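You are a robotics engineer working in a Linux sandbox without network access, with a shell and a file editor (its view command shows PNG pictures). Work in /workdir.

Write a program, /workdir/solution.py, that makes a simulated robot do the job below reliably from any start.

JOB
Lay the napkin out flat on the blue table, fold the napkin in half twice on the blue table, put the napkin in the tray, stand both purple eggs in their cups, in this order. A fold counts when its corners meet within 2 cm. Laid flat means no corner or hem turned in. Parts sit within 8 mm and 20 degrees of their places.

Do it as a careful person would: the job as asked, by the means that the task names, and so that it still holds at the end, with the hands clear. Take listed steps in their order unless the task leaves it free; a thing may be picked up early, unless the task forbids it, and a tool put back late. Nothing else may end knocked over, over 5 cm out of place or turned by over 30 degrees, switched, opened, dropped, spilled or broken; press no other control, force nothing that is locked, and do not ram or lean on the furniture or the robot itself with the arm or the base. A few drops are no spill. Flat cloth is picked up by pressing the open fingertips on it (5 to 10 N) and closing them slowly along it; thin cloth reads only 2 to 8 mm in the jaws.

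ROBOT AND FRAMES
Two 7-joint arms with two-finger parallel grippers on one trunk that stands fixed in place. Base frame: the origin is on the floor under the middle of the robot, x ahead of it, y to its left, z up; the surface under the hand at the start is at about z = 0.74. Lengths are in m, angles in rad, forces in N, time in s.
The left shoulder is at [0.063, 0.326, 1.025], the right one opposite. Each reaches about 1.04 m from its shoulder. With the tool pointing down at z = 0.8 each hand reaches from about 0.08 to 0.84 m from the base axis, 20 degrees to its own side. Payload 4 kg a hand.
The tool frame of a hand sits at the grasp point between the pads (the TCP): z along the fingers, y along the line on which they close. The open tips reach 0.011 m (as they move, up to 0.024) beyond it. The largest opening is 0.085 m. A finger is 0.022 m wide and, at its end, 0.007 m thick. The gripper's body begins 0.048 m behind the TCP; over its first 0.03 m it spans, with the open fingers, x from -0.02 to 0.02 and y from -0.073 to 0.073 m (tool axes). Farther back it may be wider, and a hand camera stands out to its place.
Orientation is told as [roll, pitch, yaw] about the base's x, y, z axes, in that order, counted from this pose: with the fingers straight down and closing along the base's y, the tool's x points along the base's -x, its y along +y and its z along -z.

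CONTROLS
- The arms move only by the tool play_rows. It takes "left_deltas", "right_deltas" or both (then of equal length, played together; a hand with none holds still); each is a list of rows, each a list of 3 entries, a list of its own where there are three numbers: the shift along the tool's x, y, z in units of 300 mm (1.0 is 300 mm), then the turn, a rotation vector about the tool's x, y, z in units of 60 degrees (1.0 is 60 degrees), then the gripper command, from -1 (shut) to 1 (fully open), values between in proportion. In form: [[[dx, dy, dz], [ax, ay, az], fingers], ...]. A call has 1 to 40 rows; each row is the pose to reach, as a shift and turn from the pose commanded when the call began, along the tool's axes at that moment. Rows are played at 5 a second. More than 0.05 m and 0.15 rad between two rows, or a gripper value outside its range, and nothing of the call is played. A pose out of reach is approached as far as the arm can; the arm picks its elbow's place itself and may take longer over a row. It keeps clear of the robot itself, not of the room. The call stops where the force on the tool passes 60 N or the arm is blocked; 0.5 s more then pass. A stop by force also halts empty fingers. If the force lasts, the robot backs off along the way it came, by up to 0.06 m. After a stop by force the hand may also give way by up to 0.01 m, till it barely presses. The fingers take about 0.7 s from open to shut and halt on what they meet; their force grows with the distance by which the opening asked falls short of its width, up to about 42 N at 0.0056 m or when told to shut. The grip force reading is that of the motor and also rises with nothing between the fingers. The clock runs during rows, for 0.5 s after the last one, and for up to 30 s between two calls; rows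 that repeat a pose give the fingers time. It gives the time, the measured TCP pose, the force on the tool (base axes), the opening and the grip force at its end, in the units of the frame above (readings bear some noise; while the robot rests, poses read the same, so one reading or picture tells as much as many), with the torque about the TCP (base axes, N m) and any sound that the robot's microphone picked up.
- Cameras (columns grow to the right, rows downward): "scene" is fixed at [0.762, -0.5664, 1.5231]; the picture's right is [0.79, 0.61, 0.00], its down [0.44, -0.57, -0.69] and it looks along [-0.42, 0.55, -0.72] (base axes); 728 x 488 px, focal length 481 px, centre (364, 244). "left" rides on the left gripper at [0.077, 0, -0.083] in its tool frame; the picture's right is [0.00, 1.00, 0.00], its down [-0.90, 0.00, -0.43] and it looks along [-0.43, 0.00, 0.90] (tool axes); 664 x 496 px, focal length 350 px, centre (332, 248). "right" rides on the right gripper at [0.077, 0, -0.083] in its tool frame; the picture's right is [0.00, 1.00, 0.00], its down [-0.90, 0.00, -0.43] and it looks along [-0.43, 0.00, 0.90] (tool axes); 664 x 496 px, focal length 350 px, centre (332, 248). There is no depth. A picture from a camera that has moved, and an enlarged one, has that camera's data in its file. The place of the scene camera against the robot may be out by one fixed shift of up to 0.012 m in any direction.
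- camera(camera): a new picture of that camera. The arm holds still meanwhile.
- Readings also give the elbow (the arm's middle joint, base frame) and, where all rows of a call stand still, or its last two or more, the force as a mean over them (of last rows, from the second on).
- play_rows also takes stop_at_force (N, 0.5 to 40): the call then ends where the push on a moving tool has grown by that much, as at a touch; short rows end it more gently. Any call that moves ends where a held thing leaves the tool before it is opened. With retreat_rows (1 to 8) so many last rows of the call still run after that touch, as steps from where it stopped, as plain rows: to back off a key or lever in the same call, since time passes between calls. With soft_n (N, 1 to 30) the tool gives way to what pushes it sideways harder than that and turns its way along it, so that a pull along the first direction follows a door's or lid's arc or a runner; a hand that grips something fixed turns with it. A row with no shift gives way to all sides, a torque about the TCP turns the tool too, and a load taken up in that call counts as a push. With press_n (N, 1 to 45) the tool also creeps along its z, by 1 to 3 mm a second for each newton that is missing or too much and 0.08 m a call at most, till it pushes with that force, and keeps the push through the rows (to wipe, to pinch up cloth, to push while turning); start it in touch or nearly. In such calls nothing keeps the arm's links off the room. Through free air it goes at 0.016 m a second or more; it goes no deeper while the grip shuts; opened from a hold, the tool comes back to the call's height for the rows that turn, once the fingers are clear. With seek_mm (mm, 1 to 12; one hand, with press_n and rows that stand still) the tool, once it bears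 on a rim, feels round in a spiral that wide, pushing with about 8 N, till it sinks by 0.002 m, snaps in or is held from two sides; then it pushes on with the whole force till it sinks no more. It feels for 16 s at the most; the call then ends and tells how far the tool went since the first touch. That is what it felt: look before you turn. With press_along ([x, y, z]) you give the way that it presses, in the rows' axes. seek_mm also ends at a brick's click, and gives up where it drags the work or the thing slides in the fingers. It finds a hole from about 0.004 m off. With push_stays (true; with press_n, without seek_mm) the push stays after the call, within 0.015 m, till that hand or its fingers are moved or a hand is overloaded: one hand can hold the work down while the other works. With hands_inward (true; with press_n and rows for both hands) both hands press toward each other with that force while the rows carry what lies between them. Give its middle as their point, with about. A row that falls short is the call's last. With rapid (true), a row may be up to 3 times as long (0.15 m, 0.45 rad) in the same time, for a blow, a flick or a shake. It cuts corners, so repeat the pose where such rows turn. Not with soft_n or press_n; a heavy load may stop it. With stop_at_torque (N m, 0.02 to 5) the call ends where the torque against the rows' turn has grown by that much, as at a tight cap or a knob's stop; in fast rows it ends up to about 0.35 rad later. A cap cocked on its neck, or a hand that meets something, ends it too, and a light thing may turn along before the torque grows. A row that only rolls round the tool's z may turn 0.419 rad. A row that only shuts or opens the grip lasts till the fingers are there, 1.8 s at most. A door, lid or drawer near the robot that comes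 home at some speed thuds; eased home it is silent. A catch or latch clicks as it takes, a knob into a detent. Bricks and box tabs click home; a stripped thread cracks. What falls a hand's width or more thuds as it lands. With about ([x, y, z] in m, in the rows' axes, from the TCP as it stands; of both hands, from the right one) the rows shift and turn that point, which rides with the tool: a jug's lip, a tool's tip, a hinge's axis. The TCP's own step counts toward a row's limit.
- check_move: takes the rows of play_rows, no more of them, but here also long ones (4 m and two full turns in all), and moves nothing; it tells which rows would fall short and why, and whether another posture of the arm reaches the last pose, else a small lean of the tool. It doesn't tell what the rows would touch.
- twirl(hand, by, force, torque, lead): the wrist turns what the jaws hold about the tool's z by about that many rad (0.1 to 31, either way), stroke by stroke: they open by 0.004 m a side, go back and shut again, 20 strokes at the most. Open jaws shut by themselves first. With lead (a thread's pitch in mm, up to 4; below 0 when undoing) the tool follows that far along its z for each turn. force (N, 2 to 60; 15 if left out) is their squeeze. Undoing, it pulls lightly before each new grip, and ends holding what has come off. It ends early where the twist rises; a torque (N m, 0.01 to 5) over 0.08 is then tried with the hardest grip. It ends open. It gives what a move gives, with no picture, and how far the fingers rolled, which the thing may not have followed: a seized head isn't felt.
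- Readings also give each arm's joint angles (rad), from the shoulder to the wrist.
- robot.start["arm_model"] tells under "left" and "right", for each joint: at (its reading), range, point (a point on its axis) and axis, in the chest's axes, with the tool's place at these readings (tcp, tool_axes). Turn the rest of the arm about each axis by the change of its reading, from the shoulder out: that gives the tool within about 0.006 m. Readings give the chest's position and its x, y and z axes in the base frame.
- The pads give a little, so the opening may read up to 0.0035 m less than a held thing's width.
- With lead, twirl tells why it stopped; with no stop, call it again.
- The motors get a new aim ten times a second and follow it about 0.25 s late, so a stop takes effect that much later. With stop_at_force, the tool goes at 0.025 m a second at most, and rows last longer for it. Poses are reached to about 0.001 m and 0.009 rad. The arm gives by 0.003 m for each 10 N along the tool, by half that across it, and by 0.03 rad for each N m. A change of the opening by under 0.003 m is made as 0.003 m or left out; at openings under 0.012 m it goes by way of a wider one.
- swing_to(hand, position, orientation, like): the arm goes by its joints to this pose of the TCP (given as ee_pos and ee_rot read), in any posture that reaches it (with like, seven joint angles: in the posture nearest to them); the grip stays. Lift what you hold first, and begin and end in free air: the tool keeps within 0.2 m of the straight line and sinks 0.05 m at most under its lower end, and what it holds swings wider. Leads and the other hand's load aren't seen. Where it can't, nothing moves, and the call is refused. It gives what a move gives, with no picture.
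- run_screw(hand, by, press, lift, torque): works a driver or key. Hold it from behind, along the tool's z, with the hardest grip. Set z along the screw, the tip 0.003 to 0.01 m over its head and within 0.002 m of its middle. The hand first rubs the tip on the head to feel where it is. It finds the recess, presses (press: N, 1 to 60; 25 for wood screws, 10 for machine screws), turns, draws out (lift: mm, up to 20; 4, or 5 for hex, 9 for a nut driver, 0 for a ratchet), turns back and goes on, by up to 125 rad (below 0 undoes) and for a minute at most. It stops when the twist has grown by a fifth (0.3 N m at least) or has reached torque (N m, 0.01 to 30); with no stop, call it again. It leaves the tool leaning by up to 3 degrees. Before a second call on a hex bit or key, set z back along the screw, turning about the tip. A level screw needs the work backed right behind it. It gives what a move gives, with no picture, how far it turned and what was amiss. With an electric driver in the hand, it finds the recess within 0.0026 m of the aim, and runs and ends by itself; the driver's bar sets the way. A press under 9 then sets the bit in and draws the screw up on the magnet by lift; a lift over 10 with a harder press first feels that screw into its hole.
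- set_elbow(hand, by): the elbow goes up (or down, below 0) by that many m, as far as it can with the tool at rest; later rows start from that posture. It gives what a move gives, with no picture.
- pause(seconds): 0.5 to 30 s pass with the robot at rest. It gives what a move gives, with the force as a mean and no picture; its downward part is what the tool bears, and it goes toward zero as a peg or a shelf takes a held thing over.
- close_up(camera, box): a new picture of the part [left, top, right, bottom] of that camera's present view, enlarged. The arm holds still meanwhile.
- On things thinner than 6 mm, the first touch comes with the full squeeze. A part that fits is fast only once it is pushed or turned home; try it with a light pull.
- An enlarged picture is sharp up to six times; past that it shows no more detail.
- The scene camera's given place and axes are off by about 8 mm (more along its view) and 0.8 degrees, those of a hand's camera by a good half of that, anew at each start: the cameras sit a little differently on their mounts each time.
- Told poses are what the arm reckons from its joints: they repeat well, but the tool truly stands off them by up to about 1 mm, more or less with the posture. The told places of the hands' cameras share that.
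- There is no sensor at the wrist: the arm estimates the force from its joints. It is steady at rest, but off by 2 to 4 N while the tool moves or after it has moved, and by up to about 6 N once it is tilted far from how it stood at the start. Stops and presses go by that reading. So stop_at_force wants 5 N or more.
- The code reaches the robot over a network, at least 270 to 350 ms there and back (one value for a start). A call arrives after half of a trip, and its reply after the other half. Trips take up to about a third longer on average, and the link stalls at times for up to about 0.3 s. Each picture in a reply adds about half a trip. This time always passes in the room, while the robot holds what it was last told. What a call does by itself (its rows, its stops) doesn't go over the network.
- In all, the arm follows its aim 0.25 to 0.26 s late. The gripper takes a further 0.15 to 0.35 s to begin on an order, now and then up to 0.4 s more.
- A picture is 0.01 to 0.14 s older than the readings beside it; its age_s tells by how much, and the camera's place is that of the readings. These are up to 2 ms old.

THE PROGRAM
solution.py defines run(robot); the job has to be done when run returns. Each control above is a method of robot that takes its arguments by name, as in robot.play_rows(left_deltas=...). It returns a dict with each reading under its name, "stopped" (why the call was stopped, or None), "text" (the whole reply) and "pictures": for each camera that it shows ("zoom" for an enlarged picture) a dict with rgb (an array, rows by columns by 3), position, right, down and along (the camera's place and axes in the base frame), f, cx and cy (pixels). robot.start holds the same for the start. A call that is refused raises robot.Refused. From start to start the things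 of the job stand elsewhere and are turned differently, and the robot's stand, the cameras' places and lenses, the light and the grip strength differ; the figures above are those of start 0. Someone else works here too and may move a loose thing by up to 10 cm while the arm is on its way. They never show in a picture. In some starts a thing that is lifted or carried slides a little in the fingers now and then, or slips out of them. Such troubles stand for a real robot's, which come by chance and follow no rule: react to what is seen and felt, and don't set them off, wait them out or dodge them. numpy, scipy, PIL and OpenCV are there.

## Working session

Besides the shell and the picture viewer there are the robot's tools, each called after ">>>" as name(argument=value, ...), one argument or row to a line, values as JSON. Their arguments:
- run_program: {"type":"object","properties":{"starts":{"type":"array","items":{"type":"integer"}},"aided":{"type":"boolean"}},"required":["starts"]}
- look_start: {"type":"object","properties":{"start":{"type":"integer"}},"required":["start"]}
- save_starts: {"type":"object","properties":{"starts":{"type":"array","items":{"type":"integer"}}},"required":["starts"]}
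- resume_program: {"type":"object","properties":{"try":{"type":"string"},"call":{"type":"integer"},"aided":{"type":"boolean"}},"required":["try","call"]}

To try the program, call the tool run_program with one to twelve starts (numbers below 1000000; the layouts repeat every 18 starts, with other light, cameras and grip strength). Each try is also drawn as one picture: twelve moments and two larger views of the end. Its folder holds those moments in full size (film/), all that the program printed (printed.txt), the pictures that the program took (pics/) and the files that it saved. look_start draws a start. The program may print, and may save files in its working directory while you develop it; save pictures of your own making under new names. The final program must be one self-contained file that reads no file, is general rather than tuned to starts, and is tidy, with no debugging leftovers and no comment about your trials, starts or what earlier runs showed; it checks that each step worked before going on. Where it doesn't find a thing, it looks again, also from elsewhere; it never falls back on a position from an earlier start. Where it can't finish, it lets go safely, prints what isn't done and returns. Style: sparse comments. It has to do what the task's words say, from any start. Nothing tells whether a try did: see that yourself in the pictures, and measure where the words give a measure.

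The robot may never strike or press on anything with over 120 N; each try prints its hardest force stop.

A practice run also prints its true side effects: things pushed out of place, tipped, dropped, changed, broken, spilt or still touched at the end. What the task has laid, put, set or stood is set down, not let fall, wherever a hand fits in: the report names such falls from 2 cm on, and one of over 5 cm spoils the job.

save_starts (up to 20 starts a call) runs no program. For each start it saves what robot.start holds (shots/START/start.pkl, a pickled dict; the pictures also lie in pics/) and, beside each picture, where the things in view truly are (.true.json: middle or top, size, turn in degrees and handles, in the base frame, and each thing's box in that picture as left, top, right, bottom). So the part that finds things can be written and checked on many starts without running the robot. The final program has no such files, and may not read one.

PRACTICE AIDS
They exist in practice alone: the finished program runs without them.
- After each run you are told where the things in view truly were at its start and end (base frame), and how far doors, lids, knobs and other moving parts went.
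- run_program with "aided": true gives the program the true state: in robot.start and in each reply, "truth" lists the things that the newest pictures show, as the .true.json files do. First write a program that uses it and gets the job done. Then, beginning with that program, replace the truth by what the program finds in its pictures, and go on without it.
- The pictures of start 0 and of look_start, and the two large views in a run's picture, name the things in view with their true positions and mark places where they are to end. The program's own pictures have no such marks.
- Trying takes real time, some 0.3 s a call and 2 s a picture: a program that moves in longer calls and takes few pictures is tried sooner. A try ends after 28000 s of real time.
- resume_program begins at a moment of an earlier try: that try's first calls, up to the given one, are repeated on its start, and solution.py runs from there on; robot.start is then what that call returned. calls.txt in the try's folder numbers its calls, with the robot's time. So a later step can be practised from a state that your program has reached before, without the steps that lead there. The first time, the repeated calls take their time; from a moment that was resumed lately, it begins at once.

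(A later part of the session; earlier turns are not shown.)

```bash
cd /workdir/dev; cat job.py
```

```text
class GiveUp(Exception):
    pass


Grip = namedtuple("Grip", "pose inward turn slide", defaults=(0, 0))
Hold = namedtuple("Hold", "p inward corner slant")
SIGN = {"left": 1, "right": -1}
OTHER = {"left": "right", "right": "left"}
CLOTH_Z = TABLE + 0.001
HELD = 0.0008
BITE = (-0.006, 0.037)
INSET = 0.03
PATIENCE = 2000


def on_table(hand, p):
    """The pose within reach, leaning if it can so that both fingertips stay level."""
    level = in_reach(hand, p, heading(p.yaw))
    return grounded(level if level and np.linalg.norm(level.lean) < 0.8 else reachable(hand, p))


def ahead(hand, p):
    """The pose within reach, leaning away from the robot where the hand comes close to it."""
    return reachable(hand, p.but(lean=p.lean + FAR * np.clip(3 * (0.33 - p.tip[0]), 0, 0.55)))


def awkward(p):
    """How ill the pose suits a pinch: by its lean, by uneven fingertips and by a low camera."""
    return (2 * max(np.linalg.norm(p.lean) - 0.3, 0) + 30 * max(abs(p.rot[2, 1]) - 0.07, 0)
            + 200 * max(0.05 - (p.rot @ EYE)[2], 0))


def grip_at(hand, point, inward, bite=BITE, then=None, tilt=0.0):
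    """A pinch with the fingers that far inward of the point, and room in the wrist to face another way then."""
    tip = v3(point + inward * np.mean(bite), CLOTH_Z)
    turn = 0 if then is None else np.clip(wrap(angle(then) - angle(inward)), -1.7, 1.7)
    p = on_table(hand, pose(tip, fit_yaw(hand, tip, angle(inward) - PI / 2, turn), bite[1] - bite[0]))
    return Grip(p.but(lean=p.lean - tilt * inward), inward, turn)


def room(poses):
    """The gap between the two hands, each taken as a few balls."""
    balls = [[(p.back(d).tip, r) for d, r in ((0.03, 0.035), (0.1, 0.055), (0.17, 0.05), (0.25, 0.06), (0.33, 0.07))]
             + [(p.tip + p.rot @ EYE, 0.04)] for p in poses.values()]
    return min(dist(p, q) - r - s for p, r in balls[0] for q, s in balls[1]) if len(balls) == 2 else 1


def outward(hand, hold, way):
    """Which way the held edge faces once the napkin is laid."""
    return heading(hold.slant) * (way, SIGN[hand])


def spread_grips(holds, way):
    return {h: grip_at(h, k.p, k.inward, BITE, -outward(h, k, way), 0.04) for h, k in holds.items()}


def hem_stretches(cloth):
    """Stretches of the outline, anticlockwise, that may be one hem: worth, length, and the holds at either end."""
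    line, n = cloth.line, len(cloth.line)
    hull = cv2.convexHull(line.astype(np.float32))
    dents = np.array([cv2.pointPolygonTest(hull, p, True) for p in line.tolist()])

    def smooth(i, run):
        return -40 * dents.take(i + np.arange(run), mode="wrap").max()

    def plain(i):
        return [Hold(*cloth.edge(line[i % n]), None, 0)]

    def by(k, lead, side):
        across = unit(lead + side)
        return [Hold(*cloth.edge(k.p + INSET * lead), k.p, 0), Hold(*cloth.edge(k.p + INSET * side), k.p, PI / 2),
                Hold(k.p + INSET * across, across, k.p, PI / 4)]

    corners = [k for k in cloth.points() if k.match > 0.6]
    for k in corners:
        i = cloth.index(k.p)
        yield 1.5 + smooth(i, 270), 0.23, by(k, k.a, k.b), plain(i + 270)
        yield 1.5 + smooth(i - 270, 270), 0.23, plain(i - 270), by(k, k.b, k.a)
        for m in corners:
            run = (cloth.index(m.p) - i) % n
            if abs(k.kind - m.kind) == 1 or 320 < run < 1100 * dist(k.p, m.p) < 400:
                yield 3 if 250 < run < 420 else 1.5, SIDE - 2 * INSET, by(k, k.a, k.b), by(m, m.b, m.a)
    if cloth.area > 0.8 * SIDE ** 2:
        frame = cloth.frame()
        for p, q in zip(frame, np.roll(frame, -1, 0)):
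            ends = [[Hold(*cloth.edge(r), None, 0)] for r in (p + INSET * unit(q - p), q - INSET * unit(q - p))]
            yield 2.9 - 20 * (cloth.gap(p) + cloth.gap(q)), min(dist(ends[0][0].p, ends[1][0].p), SIDE - 2 * INSET), *ends
    for i in range(0, n, 40):
        yield smooth(i, 240), 0.22, plain(i), plain(i + 240)


def best_holds(cloth, spent, clear):
    """Where the hands should take the napkin, how far apart to draw them, and whether to lay it along x or against it."""
    options = []
    for worth, span, firsts, seconds in hem_stretches(cloth):
        for first, second, way in itertools.product(firsts, seconds, (1, -1)):
            holds = dict(zip(HANDS, (second, first)[::way]))
            chord, (dx, dy) = dist(first.p, second.p), holds["left"].p - holds["right"].p
            if dy < (0.03 if dx < 0 else 0.1) or not all(cloth.true[cloth.index(k.p)] and clear(k.p) for k in holds.values()):
                continue
            poses = {h: g.pose for h, g in spread_grips(holds, way).items()}
            score = worth + 4 * chord - abs(dx) - 0.5 * (bool(first.slant) + bool(second.slant)) - sum(map(awkward, poses.values()))
            score -= 0.8 * sum(dist(holds["left"].p, p) + dist(holds["right"].p, q) < 0.1 for p, q in spent)
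            if room(poses) > 0.01:
                options.append((score, holds, max(span - 0.005, min(chord, 0.26)) - 0.018 * (bool(first.slant) + bool(second.slant)), way))
    return max(options, key=lambda option: option[0])[1:] if options else None


class Job:
    def __init__(self, robot):
        self.arms = Arms(robot)

    # Looking

    def survey(self):
        """Finds the tray and the cups, and from the cups how the hand cameras really sit."""
        A = self.arms
        first = A.robot.start["pictures"]["right"]
        A.swing("right", pose([0.45, -0.28, 1.02], PI, OPEN))
        A.swing("left", pose([0.45, 0.26, 1.02], PI, OPEN))
        for aim in ((0.48, -0.18), (0.58, -0.18), (0.38, -0.18), (0.48, -0.35), (0.48, 0.0)):
            A.travel({"right": aimed("right", v3(aim, RIM), 0.68, lean=(-0.3, 0))})
            wide = A.shot("right")
            tray = find_tray(wide)
            cups = tray and find_cups(wide, tray[0], 0.15)
            if cups is not None:
                break
        else:
            raise GiveUp("the tray with the cups was not found")
        for _ in range(3):
            views = []
            for hand in ("right", "left"):
                if hand == "left":
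                    A.travel({"right": pose([0.4, cups[0, 1] - 0.4, 1.0], PI - 0.5, OPEN)})
                straight = angle(cups[0] - SHOULDER[hand][:2]) + PI
                for far, turn, aside in ((0.45, 0, 0.13), (0.45, 0, -0.13), (0.4, 1.2, 0), (0.2, 1.2, 0), (0.2, -1.2, 0), (0.4, -1.2, 0)):
                    yaw = straight + turn
                    A.travel({hand: aimed(hand, v3(cups.mean(0) + aside * perp(heading(yaw)), CUP_TOP), far, yaw)})
                    pic = A.shot(hand)
                    seen = find_cups(pic, cups.mean(0), 0.04)
                    log("cups", hand, far, seen)  #D
                    if seen is not None:
                        views.append((hand, pic, seen))
            A.travel({"left": pose([0.45, cups[0, 1] + 0.4, 1.05], PI, OPEN)})
            if all(sum(v[0] == h for v in views) >= 4 for h in HANDS):
                mount, cups, misfit = calibrate(views)
                log("calib", A.reply["time"], mount["left"], mount["right"], cups, float(misfit))  #D
                if misfit < 5:
                    break
        else:
            raise GiveUp("the hand cameras could not be checked on the cups")
        A.mount, self.cups = mount, cups
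        self.tray, self.tray_way = find_tray(corrected(wide, mount["right"])) or tray
        log("tray", self.tray, self.tray_way)  #D
        self.edge = self.tray[0] - 0.205
        self.site = np.array([max(self.edge + 0.05, 0.31) + SIDE / 2, self.tray[1] + 0.38])

    def over_tray(self, xy, margin):
        off = xy - self.tray
        return (abs(off @ self.tray_way) < TRAY[0] / 2 + margin) & (abs(off @ perp(self.tray_way)) < TRAY[1] / 2 + margin)

    def cloth_in(self, pic, lo, hi, near=None):
        plan = Plan(pic, lo, hi, CLOTH_Z)
        x, y = plan.grid.transpose(2, 0, 1)
        return find_cloth(plan, ~self.over_tray(plan.grid, 0.016) & (x > self.edge + 0.008) & (y < self.tray[1] + 0.735), near)

    def rest(self, hand):
        y = self.site[1] + (0.35 if hand == "left" else -0.42)
        return pose([0.42, y, 1.0], fit_yaw(hand, [0.42, y], PI, 0, 2 * PI), OPEN)

    def overview(self, aim=None, hand="left", busy=False):
        """The whole napkin from above; with busy, the other hand stays where it is."""
        A = self.arms
        aim, cloth = self.site if aim is None else aim, None
        for elsewhere in ((0.15, 0), (0, 0.2), (0, -0.2), (-0.1, 0)):
            goals = {hand: aimed(hand, v3(aim, TABLE), 0.66, lean=(-0.3, 0))}
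            A.travel(goals if busy else {**goals, OTHER[hand]: self.rest(OTHER[hand])})
            cloth = self.cloth_in(A.shot(hand), aim - 0.35, aim + 0.35)
            report("overview", A, cloth)  #D
            if cloth and (cloth.whole or busy or dist(cloth.middle, aim) < 0.03):
                break
            aim = cloth.middle if cloth else self.site + elsewhere
        if not cloth:
            raise GiveUp("the napkin was not found")
        return cloth

    def close_looks(self, grips, points):
        """The napkin round each point, seen from just over the grip there."""
        A = self.arms
        views = {h: aimed(h, v3(p, TABLE), 0.21, grips[h].pose.yaw, grips[h].pose.lean) for h, p in points.items()}
        if room(views) < 0.01:
            views = {h: g.pose.back(0.12).but(width=OPEN) for h, g in grips.items()}
        A.travel(views)
        return {h: self.cloth_in(A.shot(h), p - 0.09, p + 0.09, p) for h, p in points.items()}

    def confirmed(self, holds, grips):
        """The holds as they look from close by, or None if the napkin is no longer there."""
        fresh = {}
        for h, cloth in self.close_looks(grips, {h: k.p + 0.01 * k.inward for h, k in holds.items()}).items():
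            k = holds[h]
            if not cloth or cloth.gap(k.p if k.corner is None else k.corner) > 0.025:
                return None
            same = [c.p - k.corner for c in cloth.points() if k.corner is not None and dist(c.p, k.corner) < 0.02 and c.match > 0.6]
            p = k.p + sum(same[:1])
            fresh[h] = k._replace(p=p if k.slant else cloth.edge(p)[0])
        return fresh

    # Handling cloth

    def pinch(self, grips, tries, most=0.02, step=0.006, press=7, eased=False):
        """Presses the open fingertips down and shuts them, if eased the last bit just off the table; tells whether all hold cloth.

        Each try says how much wider the outer and the inner finger start, and whether the outer one does the closing alone."""
        A = self.arms
        todo = grips
        for k, (outer, inner, sweep) in enumerate(tries):
            poses = {h: g.pose.moved(v3(g.inward) * (inner - outer) / 2).but(width=g.pose.width + outer + inner) for h, g in todo.items()}
            if k:
                self.stroke({h: -tries[k - 1][2] * g.inward for h, g in todo.items()}, max(p.width for p in poses.values()))
            if not A.travel({h: p.back(0.04) for h, p in poses.items()}, ({h: p.back(0.005) for h, p in poses.items()}, 0.03), height=0.78):
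                return False
            now = {h: A.at[h].moved(v3(g.inward) * g.slide) for h, g in todo.items()}
            wide = max(p.width for p in poses.values())
            parts = list(np.linspace(1, 0.015 / wide, round(wide / step) - 1)) + [0] * 3 * (not eased)
            A.play([{h: A.at[h] for h in todo}] * 3 + between(A.at, now, 0.003)
                   + [{h: now[h].but(width=now[h].width * f).moved(v3(g.inward) * sweep * now[h].width / 2 * (1 - f)) for h, g in todo.items()}
                      for f in parts], press_n=press)
            if eased:
                A.play([{h: A.at[h].moved(0.0015 * UP).but(width=0) for h in todo}] * 4)
            log("  pinch", A.reply["time"], [(h, np.round(A.at[h].lean, 2).tolist(), round(A.at[h].yaw, 2), A.width(h)) for h in todo])  #D
            todo = {h: g for h, g in grips.items() if not HELD < A.width(h) < most}
            if not todo:
                return True
        return False

    def holding(self, hands=HANDS):
        return all(HELD < self.arms.width(h) < 0.02 for h in hands)

    def carry(self, *legs, **kw):
        """Goes through the legs, also after one hand has lost the cloth; tells whether all hands still hold it."""
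        A = self.arms
        hands = list(legs[0][0])
        rows = A.route(*legs)
        for _ in range(4):
            if A.play(rows, **kw) or "left the tool" not in (A.reply["stopped"] or ""):
                break
            log("  lost", [A.width(h) for h in hands])  #D
            if all(A.width(h) < HELD for h in hands):
                break
            i = min(range(len(rows)), key=lambda i: dist(rows[i][hands[0]].tip, A.at[hands[0]].tip))
            rows = between(A.at, rows[i]) + rows[i + 1:]
        return not A.reply["stopped"] and self.holding(hands)

    def let_go(self, hands=HANDS, width=0.05):
        A = self.arms
        height = max(A.at[h].tip[2] * self.holding([h]) for h in hands)
        if height > 0.78:
            ahead = max(self.edge + 0.2 - min(A.at[h].tip[0] for h in hands), 0) if height > 0.95 else 0
            over = {h: A.at[h].moved((ahead, 0, 0)) for h in hands}
            A.go({h: reachable(h, p) for h, p in over.items()}, ({h: reachable(h, p.but(tip=v3(p.tip, 0.765))) for h, p in over.items()}, 0.025))
        now = {h: A.at[h].but(width=max(width, A.at[h].width)) for h in hands}
        A.play([now] * 3 + between(now, {h: reachable(h, p.back(0.06)) for h, p in now.items()}, 0.025))

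    def stroke(self, ways, width=OPEN, rows=9):
        """Presses the shut fingers down and opens them: one stays, the other strokes the cloth the given way."""
        now = dict(self.arms.at)
        self.arms.play([{h: now[h].but(width=width * f).moved(v3(way) * width / 2 * f) for h, way in ways.items()}
                        for f in [0] * 4 + list(np.linspace(0.15, 1, rows)) + [1]], press_n=6)

    def sweep(self, starts, way, raised=0.03):
        """Sets the fingers down shut at the starts and sweeps from there, with the moving finger a little raised."""
        A = self.arms
        starts = {h: p.but(lean=p.lean - raised * way) for h, p in starts.items()}
        A.go(({h: A.at[h].but(tip=v3(A.at[h].tip, TABLE + 0.045)) for h in starts}, 0.02),
             ({h: p.moved(0.04 * UP) for h, p in starts.items()}, 0.02, 5), (starts, 0.015))
        self.stroke({h: way for h in starts}, rows=13)
        self.let_go(starts)

    # Laying flat

    def draw_apart(self, span):
        """Lifts the held cloth a little and draws the hands that far apart, or until it is taut; gives how far they are."""
        A = self.arms
        self.carry(({h: reachable(h, A.at[h].moved(0.06 * UP)) for h in HANDS}, 0.02))
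        chord = A.at["left"].tip - A.at["right"].tip
        more = span - np.linalg.norm(chord)
        if more > 0.005 and self.holding():
            self.carry(({h: reachable(h, A.at[h].moved(SIGN[h] * unit(chord) * more / 2)) for h in HANDS}, 0.005), stop_at_force=12)
            if A.reply["stopped"] and self.holding():
                return dist(A.at["left"].tip, A.at["right"].tip) - 0.015
        return span

    def spread(self, holds, grips, span, way, turn_over, flap=0.0):
        """Hangs the napkin from both hands and lays it down, trailing, along x or against it."""
        A = self.arms
        forward = -way if turn_over else way
        end = self.site[0] + forward * (SIDE / 2 - BITE[1] - flap)

        def at(back, z):
            back, z = (back - flap, z - flap) if z > 0.8 else (back, z)
            row = {h: pose([end - forward * back, self.site[1] + SIGN[h] * span / 2, z], g.pose.yaw + g.turn, 0) for h, g in grips.items()}
            return {h: on_table(h, p) if z < 0.8 else ahead(h, p) for h, p in row.items()}

        while room(at(0.25, 1.13)) < 0.01:
            span += 0.01
        span = self.draw_apart(span)
        if room(at(0.25, 1.13)) < 0.01 or not any(self.holding([h]) for h in HANDS):
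            return
        top = at(0.39, 1.085)
        lift = [(at(0.25, 1.13), 0.04), (top, 0.02), (top, 1, 5)]
        lay = [(at(0.37, 1.07), 0.025), (at(0.27, 1.035), 0.025), (at(0.025, 0.765), 0.025), (at(0, TABLE + 0.004), 0.012)]
        if forward > 0 and self.edge > 0.22 and VAR.get("edge"):
            rim = end - self.edge + flap
            lift = [(at(0.25, 1.13), 0.04), (at(rim + 0.035, 1.13), 0.025), (at(rim + 0.035, 1.085), 1, 4)]
            lay = [(at(rim + 0.035, 1.01), 0.025), (at(rim - 0.06, 1.0), 0.025), (at(rim - 0.2, 0.93), 0.025), *lay[2:]]
        held = self.carry(*lift, *lay)
        if held and turn_over:
            A.play([{h: A.at[h].but(width=OPEN) for h in HANDS}] * 3)
            self.sweep(at(0.03 + flap, TABLE + 0.004), np.array([forward, 0]))
        elif held:
            self.stroke({h: outward(h, k, way) for h, k in holds.items()}, 0.06)
        log("  laid", A.reply["time"], way, span, held, turn_over)  #D

    def at_corners(self, cloth):
        """For the near and for the far pair of corners, the ways inward and a function for poses on them."""
        frame = cloth.frame()
        first = min(range(4), key=lambda i: frame[i] @ (1, -1))
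        for pair in ((first, first + 1), (first - 1, first - 2)):
            corners = {h: frame[i % 4] for h, i in zip(HANDS, pair)}
            inward = {h: unit(cloth.middle - p) for h, p in corners.items()}
            yield inward, lambda within, z: {h: on_table(h, pose(v3(p + inward[h] * within, TABLE + z), fit_yaw(h, p, angle(inward[h]) + PI / 2), 0))
                                             for h, p in corners.items()}

    def stroke_corners(self, cloth):
        for inward, at in self.at_corners(cloth):
            self.arms.travel(at(0.092, 0.04), (at(0.092, 0.004), 0.015), height=0.79)
            self.stroke({h: -way for h, way in inward.items()})
            self.arms.go({h: self.arms.at[h].back(0.045) for h in HANDS})

    def press_corners(self, cloth):
        A = self.arms
        for _, at in self.at_corners(cloth):
            A.travel(at(0.065, 0.03), (at(0.045, 0.007), 0.012), (at(0.014, 0.004), 0.008), height=0.79)
            A.play([dict(A.at)] * 5, press_n=6)
            A.go({h: A.at[h].back(0.05) for h in HANDS})

    def flatten(self):
        """Gives the napkin once it lies flat, or None if it will not."""
        A = self.arms
        aim, spent, turn_over, stuck = self.site + (0.06, 0), [], False, 0
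        for _ in range(10):
            cloth = self.overview(aim)
            stuck = stuck + 1 if cloth.area < 0.55 * SIDE ** 2 else 0
            aim, stroked = None, cloth.flat(0.88, 0.3, 0.042, 0.045) and not cloth.flat(0.965, 0.338, 0.008, 0.008)
            if stroked:
                self.stroke_corners(cloth)
                TAG[0] = "stroked"  #D
                cloth = self.overview()
            if cloth.flat(0.93, 0.325, 0.016, 0.018):
                self.press_corners(cloth)
                TAG[0] = "pressed"  #D
                cloth = self.overview()
                if cloth.flat(0.965, 0.338, 0.0105, 0.012):
                    self.kind = cloth.kind()
                    return cloth
            if A.reply["time"] > VAR.get("limit", 1e9):  #D
                raise GiveUp("time")  #D
            choice = best_holds(cloth, spent, lambda p: not self.over_tray(p, 0.03))
            if not choice or stuck > 3 or A.reply["time"] > PATIENCE:
                break
            holds, span, way = choice
            # What the strokes have not opened is tucked under.
            turn_over = stroked and not turn_over and not any(k.slant for k in holds.values()) and max(map(cloth.gap, cloth.frame())) > 0.0105
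            TAG[0] = f"w{way}" + "T" * int(turn_over)  #D
            log("CYCLE", TAG[0], span, *[x for k in holds.values() for x in (k.p, "-CDS"[(k.corner is not None) + round(k.slant / (PI / 4))])])  #D
            spent.append([k.p for k in holds.values()])
            holds = self.confirmed(holds, spread_grips(holds, way))
            if holds:
                grips = spread_grips(holds, way)
                if self.pinch(grips, [(0, 0, 1), (0, 0.02, 0), (0, 0.035, 0)]):
                    self.spread(holds, grips, span, way, turn_over)
                    spent = [[A.at[h].tip[:2] for h in HANDS]]
                self.let_go()
        return None

    # Folding

    def fold_once(self, cloth):
        """Lifts the napkin by its middle line, so that it hangs doubled, and draws it back on over the table's edge, hems trailing."""
        A = self.arms
        f, grips, half = cloth.facing(FAR), {}, 1.35 * CHECK
        mark(self.arms, f[3], unit(f[3] - f[0]), [(f[0], f[3]), (f[1], f[2])])  #D
        for h, p, q in (("left", f[1], f[2]), ("right", f[3], f[0])):
            along, inward = unit(q - p), perp(unit(q - p))
            middle = cloth.weave((p + q) / 2 + CHECK * (inward - along) + square_of(6, along, inward), along, inward, 2)[1] + CHECK * (along - inward)
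            log("  middle", np.rint(1000 * (middle - (p + q) / 2)))  #D
            grips[h] = grip_at(h, middle + 0.018 * inward, along, (-half, half))
        if not self.pinch(grips, [(w, w, 0) for w in (0, 0, CHECK)], most=0.007, step=0.004, press=8, eased=True):
            return self.let_go()
        held = dict(A.at)
        start, turn = np.mean([p.tip[:2] for p in held.values()], 0), PI / 2 - angle(held["left"].tip - held["right"].tip)

        def at(x, z, part=1.0):
            middle, spin = start + part * ((x, self.site[1] - 0.035) - start), Rot.from_rotvec(UP * turn * part)
            return {h: reachable(h, pose(spin.apply(p.tip - v3(start, TABLE)) * (0.993, 0.993, 1) + v3(middle, TABLE + z), p.yaw + turn * part, 0, part * np.clip(2.5 * (0.45 - x), 0.25, 0.52) * FAR))
                    for h, p in held.items()}

        beyond, goal = self.edge - 0.035, max(self.edge + 0.04, 0.295) + SIDE / 2 - CHECK
        if self.carry((at(0, 0.03, 0), 0.01)) and self.carry((at(0, 0.2, 0), 0.025), (at(beyond, 0.2, 0.5), 0.025), (at(beyond, 0.2), 0.02), (at(beyond, 0.19), 1, 4)):
            pair("hung", A, True)  #D
            path = [(beyond, 0.15), (beyond + 0.012, 0.12), (self.edge + 0.04, 0.11), (self.edge + 0.11, 0.08), (goal - 0.025, 0.03), (goal, 0.01)]
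            if self.carry(*[(at(x, z), 0.015) for x, z in path]):
                pair("landed", A, True)  #D
                now = {h: A.at[h].but(width=0.03) for h in HANDS}
                A.play([now] * 2)
                A.go(*[({h: reachable(h, p.moved((x, 0, z))) for h, p in now.items()}, 0.015, 3) for x, z in ((0.012, 0.008), (0.045, 0.015))])
        self.let_go()

    def press_down(self, corners, inward, z):
        """Slides the shut fingers out over the corners, just above them, and presses them down."""
        A = self.arms

        def at(within, up):
            return {h: on_table(h, pose(v3(p + inward[h] * within, TABLE + z + up), fit_yaw(h, p, angle(inward[h]) + PI / 2), 0)) for h, p in corners.items()}

        A.travel(at(0.08, 0.035), (at(0.07, 0.003), 0.012), (at(0.02, 0), 0.008), height=0.79)
        A.play([{h: A.at[h] for h in corners}] * 5, press_n=6)
        A.go({h: A.at[h].back(0.05) for h in corners})

    def folded(self):
        TAG[0] = "folded"  #D
        cloth = self.overview()
        pair("look", self.arms)  #D
        gaps("FOLD", self.arms)  #D
        return cloth

    def neat(self, cloth, folds):
        return cloth.folds(FAR) == folds and (not cloth.faults(FAR, self.kind) or VAR.get("accept"))

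    def fold_twice(self, cloth, within):
        """Turns the right end of the doubled napkin over onto its left end; the left hand holds it that far from the crease."""
        A = self.arms
        f = cloth.facing(FAR)
        along, across = unit(f[2] - f[3]), unit(f[0] + f[1] - f[2] - f[3])
        mark(self.arms, f[2], along, None)  #D
        ends = {"left": f[:2] - within * across, "right": f[:2] - 0.016 * across}
        # The hands stand one behind the other, so they lean apart.
        back = 0.17 + np.clip(3 * (dist(f[0] + 0.1 * across, SHOULDER["right"][:2]) - 0.675), 0, 0.25)

        def at(h, t, z, width=0.0):
            start, goal = ends[h]
            tip = v3(start + along * (0.038 - width / 2) + (goal - start + VAR["aside"] * across - VAR["short"] * along) * t, TABLE + z)
            p = grounded(pose(tip, fit_yaw(h, start, angle(-across), 0, 2 * PI), width, (0.55 * (h == "right") - back) * across))
            p = reachable(h, p.but(lean=p.lean - along * (VAR["tilt"] if width else 0.35 * t * (h == "right"))))
            return p.moved(0.02 * t * abs(p.rot[2, 1]) * UP)

        def over(t, z):
            return {h: at(h, t, z) for h in HANDS}

        # The left hand first slides the top layer back a little, so that its outer finger meets the bottom layer first.
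        grips = {"left": Grip(at("left", 0, 0.001, 0.041 + VAR["slide"]).moved(v3(-0.002 * along)), along, 0, VAR["slide"]),
                 "right": Grip(at("right", 0, 0.001, 0.043), along)}
        A.travel({"right": grips["right"].pose.back(0.04)})
        if not (self.pinch(grips, [(0, 0, 1)], press=VAR["press"]) and A.width("left") > 0.0022
                and self.carry((over(0.03, 0.025), 0.008), (over(0.03, 0.025), 1, 2)) and A.width("left") > 0.0022):
            log("  missed", A.width("left"), A.width("right"))  #D
            A.go((over(0, 0.004), 0.015))
            self.stroke({h: -along for h in HANDS}, 0.06)
            return self.let_go()
        self.carry((over(0.08, 0.04), 0.025), (over(0.2, 0.08), 0.025))
        pair("lifted", A, True)  #D
        arc = [(over(t, z), 0.025) for t, z in ((0.3, 0.095), (0.5, 0.11), (0.75, 0.085), (0.9, 0.045))]
        self.carry(*arc, (over(1, 0.01), 0.015))
        pair("carried", A, True)  #D
        log("  arms", *[A.reply[h + k] for h in HANDS for k in ("_elbow", "_joint angles")], A.at["right"].lean)  #D
        A.play([{"left": A.at["left"].but(width=OPEN), "right": A.at["right"].but(width=0.035)}] * 3)
        A.go(({h: reachable(h, p.moved(0.05 * UP)) for h, p in A.at.items()}, 0.025))
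        A.go({"right": self.rest("right")})
        pair("opened", A, True)  #D
        for h in ("right", "left"):
            self.sweep({"left": pose(v3(ends[h][1] - 0.06 * along + SIGN[h] * 0.008 * across, TABLE + 0.004), A.at["left"].yaw, 0)}, along, VAR["raised"])
            pair("swept", A, True)  #D
        self.press_down({"left": f[2]}, {"left": unit(across - along)}, 0.012)

    def open_up(self, cloth):
        """Hangs a napkin that is folded once from its top layer, and lays it down on its other face; tells whether it got hold."""
        frame = cloth.facing(FAR)
        along = unit(frame[3] - frame[2])
        inward, holds, grips = perp(along), {}, {}
        for h, corner in zip(HANDS, frame[2:]):
            point = corner + SIGN[h] * INSET * along
            places = point + np.mgrid[22:37, -22:-7].reshape(2, -1).T @ np.array([inward, along]) / 1000
            depth = (cloth.weave(places, inward, along, 2)[1] - point) @ inward
            holds[h] = Hold(point, inward, None, 0)
            grips[h] = grip_at(h, point, inward, (depth - 0.001, depth + 2 * CHECK + 0.001), -outward(h, holds[h], -1))
        held = self.pinch(grips, [(0, 0, 0), (0.001, 0.001, 0), (0.001 - CHECK, 0.001 + CHECK, 0)], most=0.0028, step=0.004)
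        if held:
            self.spread(holds, grips, SIDE - 2 * INSET - 0.005, -1, True, 0.021)
        self.let_go()
        return held

    def shake_out(self, cloth):
        """Hangs the napkin from the top layer near its open corner, and lays it down trailing."""
        A = self.arms
        corner = cloth.line[np.argmax(cloth.line @ heading(2.36))]
        inward = unit(cloth.middle - corner)
        grip = grip_at("left", corner + 0.048 * inward if cloth.true[cloth.index(corner)] else cloth.middle, inward, (-0.017, 0.017))
        grip = grip._replace(pose=grip.pose.moved((TRAY_FLOOR - TABLE) * UP))

        def at(t, z):
            return {"left": reachable("left", pose(v3(self.site + t * heading(0.85), z), grip.pose.yaw, 0))}

        A.travel({"right": self.rest("right")})
        if self.pinch({"left": grip}, [(w, w, 0) for w in (0, 0.005, 0.013)]):
            up = [({"left": reachable("left", A.at["left"].moved(z * UP))}, step) for z, step in ((0.06, 0.02), (0.44, 0.04))]
            self.carry(*up, (at(-0.2, 1.2), 0.03), (at(-0.2, 1.2), 1, 4), (at(-0.1, 1.12), 0.03), (at(0.17, 0.78), 0.03), (at(0.2, 0.75), 0.015))
        self.let_go(["left"])

    def fold_napkin(self):
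        """Gives the napkin once it lies folded twice; begins anew where a fold does not come out right."""
        while self.arms.reply["time"] < PATIENCE:
            square = self.flatten()
            log("VARIANT", VAR)  #D
            if square is not None:
                self.fold_once(square)
            cloth = self.folded()
            for within in (0.121, 0.135, 0.121):
                if square is not None and self.neat(cloth, 1):
                    self.fold_twice(cloth, within)
                    cloth = self.folded()
            if square is not None and self.neat(cloth, 2):
                return cloth
            log("REDO", self.arms.reply["time"])  #D
            if cloth.area < 0.6 * SIDE ** 2 and not (cloth.folds(FAR) == 1 and self.open_up(cloth)):
                self.shake_out(cloth)
        raise GiveUp("the napkin would not fold with its corners meeting")
```

```bash
cd /workdir/dev; cat job2.py
```

```text
    # The tray

    def look_at_tray(self):
        """The napkin as it shows in the tray, if it does; finds the tray anew."""
        A = self.arms
        TAG[0] = "tray"  #D
        for aside in ((0, 0), (0.1, 0), (0, 0.1), (0, -0.1)):
            A.travel({"right": aimed("right", v3(self.tray + aside, RIM), 0.62, lean=(-0.25, 0)), "left": self.rest("left")})
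            pic = A.shot("right")
            tray = find_tray(pic)
            if tray:
                self.tray, self.tray_way = tray
                cloth = find_cloth_in_tray(pic, *tray)
                placed(A, cloth, self.tray)  #D
                return cloth
        raise GiveUp("the tray was not found")

    def steer(self, pull, lead):
        """Moves the held tip until the napkin's middle, that far behind it, lies on the tray's."""
        A = self.arms
        A.travel({"left": aimed("left", v3(self.tray, RIM), 0.55, lean=(-0.15, 0.45))}, height=1.0)
        aside = 0
        for _ in range(3):
            TAG[0] = "steer"  #D
            pic, now = A.shot("left"), A.at["right"]
            cloth = find_cloth_in_tray(pic, self.tray, self.tray_way, now.tip[:2])
            if not cloth:
                break
            off = self.tray - now.tip[:2] - lead * unit(cloth.middle - now.tip[:2])
            held_off(A, off)  #D
            if np.linalg.norm(off) < 0.003 or np.linalg.norm(off) > 0.04:
                break
            # The napkin swings as it follows, so its middle makes only a part of a sideways step.
            step = np.clip(aside + 2 * off @ perp(pull), -0.022, 0.022) - aside
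            aside += step
            if not A.go(({"right": now.moved(v3(off @ pull * pull + step * perp(pull))).but(yaw=now.yaw + step / 0.16)}, 0.006, 3)):
                break

    def draw_in(self, cloth):
        """Pinches the napkin's folded tip and draws it over the rim, toward the tray's far right corner."""
        A = self.arms
        f = cloth.facing(FAR)
        inward, pull = unit(f[2] - f[0]), unit(self.tray_way - perp(self.tray_way))
        point = f[0] + 0.012 * inward
        grips = [grip_at("right", point, heading(angle(inward) + skew), (-0.026, 0.026), heading(angle(-pull) + skew)) for skew in PI / 2 - np.arange(5) * 0.18]
        grip = min(grips, key=lambda g: max(awkward(g.pose) + 100 * abs(g.pose.rot[2, 1]), 0.4))
        lead = dist(grip.pose.tip[:2], f.mean(0))
        end = (lead - 0.008) * heading(-PI / 4 - 0.08)

        def at(xy, z, turn):
            place = self.tray + xy[0] * self.tray_way + xy[1] * perp(self.tray_way)
            return {"right": reachable("right", pose(v3(place, z), grip.pose.yaw + grip.turn + turn, 0))}

        if self.pinch({"right": grip}, [(0, 0, 0), (0.007, 0.007, 0)], press=4):
            if self.carry(({"right": A.at["right"].moved(0.02 * UP)}, 0.012), (at((-0.03, 0.2), 0.765, -0.8), 0.012, 6),
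                          (at((-0.04, 0.16), 0.79, -0.8), 0.015), (at((-0.045, 0.05), 0.79, -0.8), 0.015), (at((-0.04, -0.028), 0.775, -0.4), 0.015),
                          (at(end + (-0.028, 0.008), 0.76, 0.1), 0.015), (at(end, 0.751, 0), 0.01)):
                self.steer(pull, lead)
        self.let_go(["right"], 0.04)

    def into_tray(self):
        """Folds the napkin and brings it into the tray; takes it out again if it does not lie well there."""
        cloth = self.fold_napkin()
        while self.arms.reply["time"] < PATIENCE + 200:
            self.look_at_tray()
            self.draw_in(cloth)
            inside = self.look_at_tray()
            if inside and dist(inside.middle, self.tray) < 0.008 and not inside.faults(self.tray_way, self.kind, 0.009):
                return
            if VAR.get("accept") and inside:  #D
                return log("REJECT")  #D
            cloth = inside or self.folded()
            if inside or not self.neat(cloth, 2):
                self.shake_out(cloth)
                cloth = self.fold_napkin()
        raise GiveUp("the napkin would not go into the tray")

    # Eggs

    def egg_scene(self):
        """Rough places of both eggs, and points on the stand and on the tray's rim."""
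        A = self.arms
        A.straighten("right")
        eggs = []
        for aside in ((0.08, -0.13), (0.2, -0.13), (-0.05, -0.13), (0.08, 0.2)):
            aim = self.tray + aside
            A.travel({"right": aimed("right", v3(aim, TABLE), 0.68, lean=(-0.3, 0)), "left": self.rest("left")}, height=0.88)
            pic = A.shot("right")
            if aside == (0.08, -0.13):
                self.tray, self.tray_way = find_tray(pic) or (self.tray, self.tray_way)
                plan = Plan(pic, aim - 0.35, aim + 0.35, TABLE + 0.008, 0.003)
            eggs += [p for p, _ in find_eggs(pic) if all(dist(p, q) > 0.03 for q in eggs)]
            if len(eggs) >= 2:
                break
        r, g, b = plan.rgb.transpose(2, 0, 1)
        stand = plan.opened(g > 1.35 * np.maximum(r, b), 0.012)
        rim = self.over_tray(plan.grid, 0.002) & ~self.over_tray(plan.grid, -0.008)
        return eggs, [np.insert(plan.grid[stand], 2, TABLE + 0.015, 1), np.insert(plan.grid[rim], 2, RIM, 1)]

    def egg_view(self, near):
        pic = self.arms.shot("right")
        return [(pic["position"], outline) for p, outline in find_eggs(pic, near[2]) if dist(p, near) < 0.025][:1]

    def egg_views(self, near):
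        """The egg's outlines from two sides and from above."""
        across = perp(unit((near - SHOULDER["right"])[:2]))
        views = []
        for lean in (0.5, -0.5, 0):
            self.arms.travel({"right": aimed("right", near, 0.26, lean=lean * across - (0.1, 0))}, height=0.86)
            views += self.egg_view(near)
        return views

    def look_at_cups(self):
        A = self.arms
        for far, within in ((0.3, 0.04), (0.55, 0.15), (0.3, 0.04)):
            near = self.cups.mean(0)
            A.travel({"right": aimed("right", v3(near, CUP_TOP), far, lean=(-0.18, 0))}, height=0.88)
            pic = A.shot("right")
            eggs = [next((cup for cup in self.cups if dist(cup, p[:2]) < 0.009), p) for p, _ in find_eggs(pic)]
            cups = find_cups(pic, near, within, eggs)
            log("cups", cups)  #D
            if cups is not None:
                self.cups = cups
                if dist(cups.mean(0), near) < 0.02 and within < 0.1:
                    return
        raise GiveUp("the cups were not found")

    def move_egg(self, egg, views, cup, tops, others):
        """Takes the egg to the cup in the best way that the arm can do; tells whether there was one."""
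        A = self.arms
        rims = [np.insert(c + 0.0235 * WAYS, 2, CUP_TOP, 1) for c in self.cups]
        domes = [np.insert(p[:2] + r * WAYS, 2, SEAT + z, 1) for p in others for r, z in ((0.021, 0.008), (0.016, 0.02), (0.011, 0.026), (0.005, 0.028))]
        relief = Relief(np.vstack(tops + rims + domes))
        options = [(worth - sum(dist(grip.wrist, p.wrist) < 0.02 and abs(grip.yaw - p.yaw) < 0.3 for p in self.tried) - 2 * (z > 0.85), grip, end, z)
                   for worth, grip, end in ways_to_cup(egg, cup, relief) for z in (0.804, 0.855)]
        options.sort(key=lambda option: -option[0])
        for worth, grip, end, z in options[:40] + options[40::25]:
            across = [{"right": p.but(tip=v3(p.tip, z), width=EGG_SHUT)} for p in (grip, end)]
            path = [row["right"] for row in between(*across, 0.015)]
            if (all(ease(p, relief) > 0 for p in [grip.back(0.04), grip.back(0.08), *path, end.back(0.04), end.back(0.08)])
                    and (z > 0.85 or all(dist(p.tip[:2], q[:2]) > 0.052 for p in path for q in others))):
                approach = A.way_to({"right": grip.back(0.08)}, 0.88)
                log("  try", round(worth, 2), grip.tip, grip.yaw, grip.lean, end.tip, end.yaw, end.lean, z)  #D
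                if A.can(*approach, {"right": grip}, *across, {"right": end}):
                    break
        else:
            return False
        self.tried.append(grip)
        A.go(*approach)
        last = self.egg_view(egg.middle)
        seen = last and fit_egg(views + last, egg.middle)
        if not seen or dist(seen.middle, egg.middle) > 0.003 or seen.axis @ egg.axis < 0.95:
            return True
        if A.go(({"right": grip}, 0.02), stop_at_force=12):
            A.play([{"right": grip.but(width=w)} for w in (0.052, 0.045, EGG_SHUT, EGG_SHUT)])
            log("  grip", A.reply["time"], A.width("right"), A.reply["right_grasp_force"], A.reply["right_joint angles"])  #D
            if A.width("right") > EGG_SHUT + 0.002 and A.go((across[0], 0.012), (across[1], 0.02), (across[1], 1, 2)):
                A.go(({"right": end}, 0.01), stop_at_force=12)
                log("  set", A.reply["time"], A.width("right"), A.force("right"), A.reply["right_joint angles"])  #D
            elif A.width("right") > EGG_SHUT + 0.002:
                A.go((across[0], 0.02), ({"right": grip.but(width=EGG_SHUT)}, 0.012))
            A.play([{"right": A.at["right"].but(width=w)} for w in [0.046] * 8 + [0.052] * 4 + [EGG_OPEN] * 3])
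        A.go(({"right": A.at["right"].back(0.08)}, 0.02))
        return True

    def stand_eggs(self):
        self.tried = []
        for _ in range(12):
            places, tops = self.egg_scene()
            self.look_at_cups()
            cup_of = [next((k for k in (0, 1) if dist(p[:2], self.cups[k]) < 0.02), None) for p in places]
            log("EGGS", self.arms.reply["time"], np.array(places), cup_of, egg_truth(self.arms))  #D
            standing = 0
            for i in sorted(range(len(places)), key=lambda i: (cup_of[i] is None, dist(places[i][:2], self.tray))):
                views = self.egg_views(places[i])
                egg = fit_egg(views, places[i])
                if egg and cup_of[i] is not None and egg.axis[2] > 0.975 and egg.middle[2] < SEAT + 0.004:
                    standing += 1
                elif egg:
                    cup = self.cups[cup_of[i] if cup_of[i] is not None else int(0 in cup_of)]
                    if self.move_egg(egg, views, cup, tops, [p for p in places if p is not places[i]]):
                        break
            if standing == 2:
                return
        raise GiveUp("the eggs would not both stand in their cups")
```

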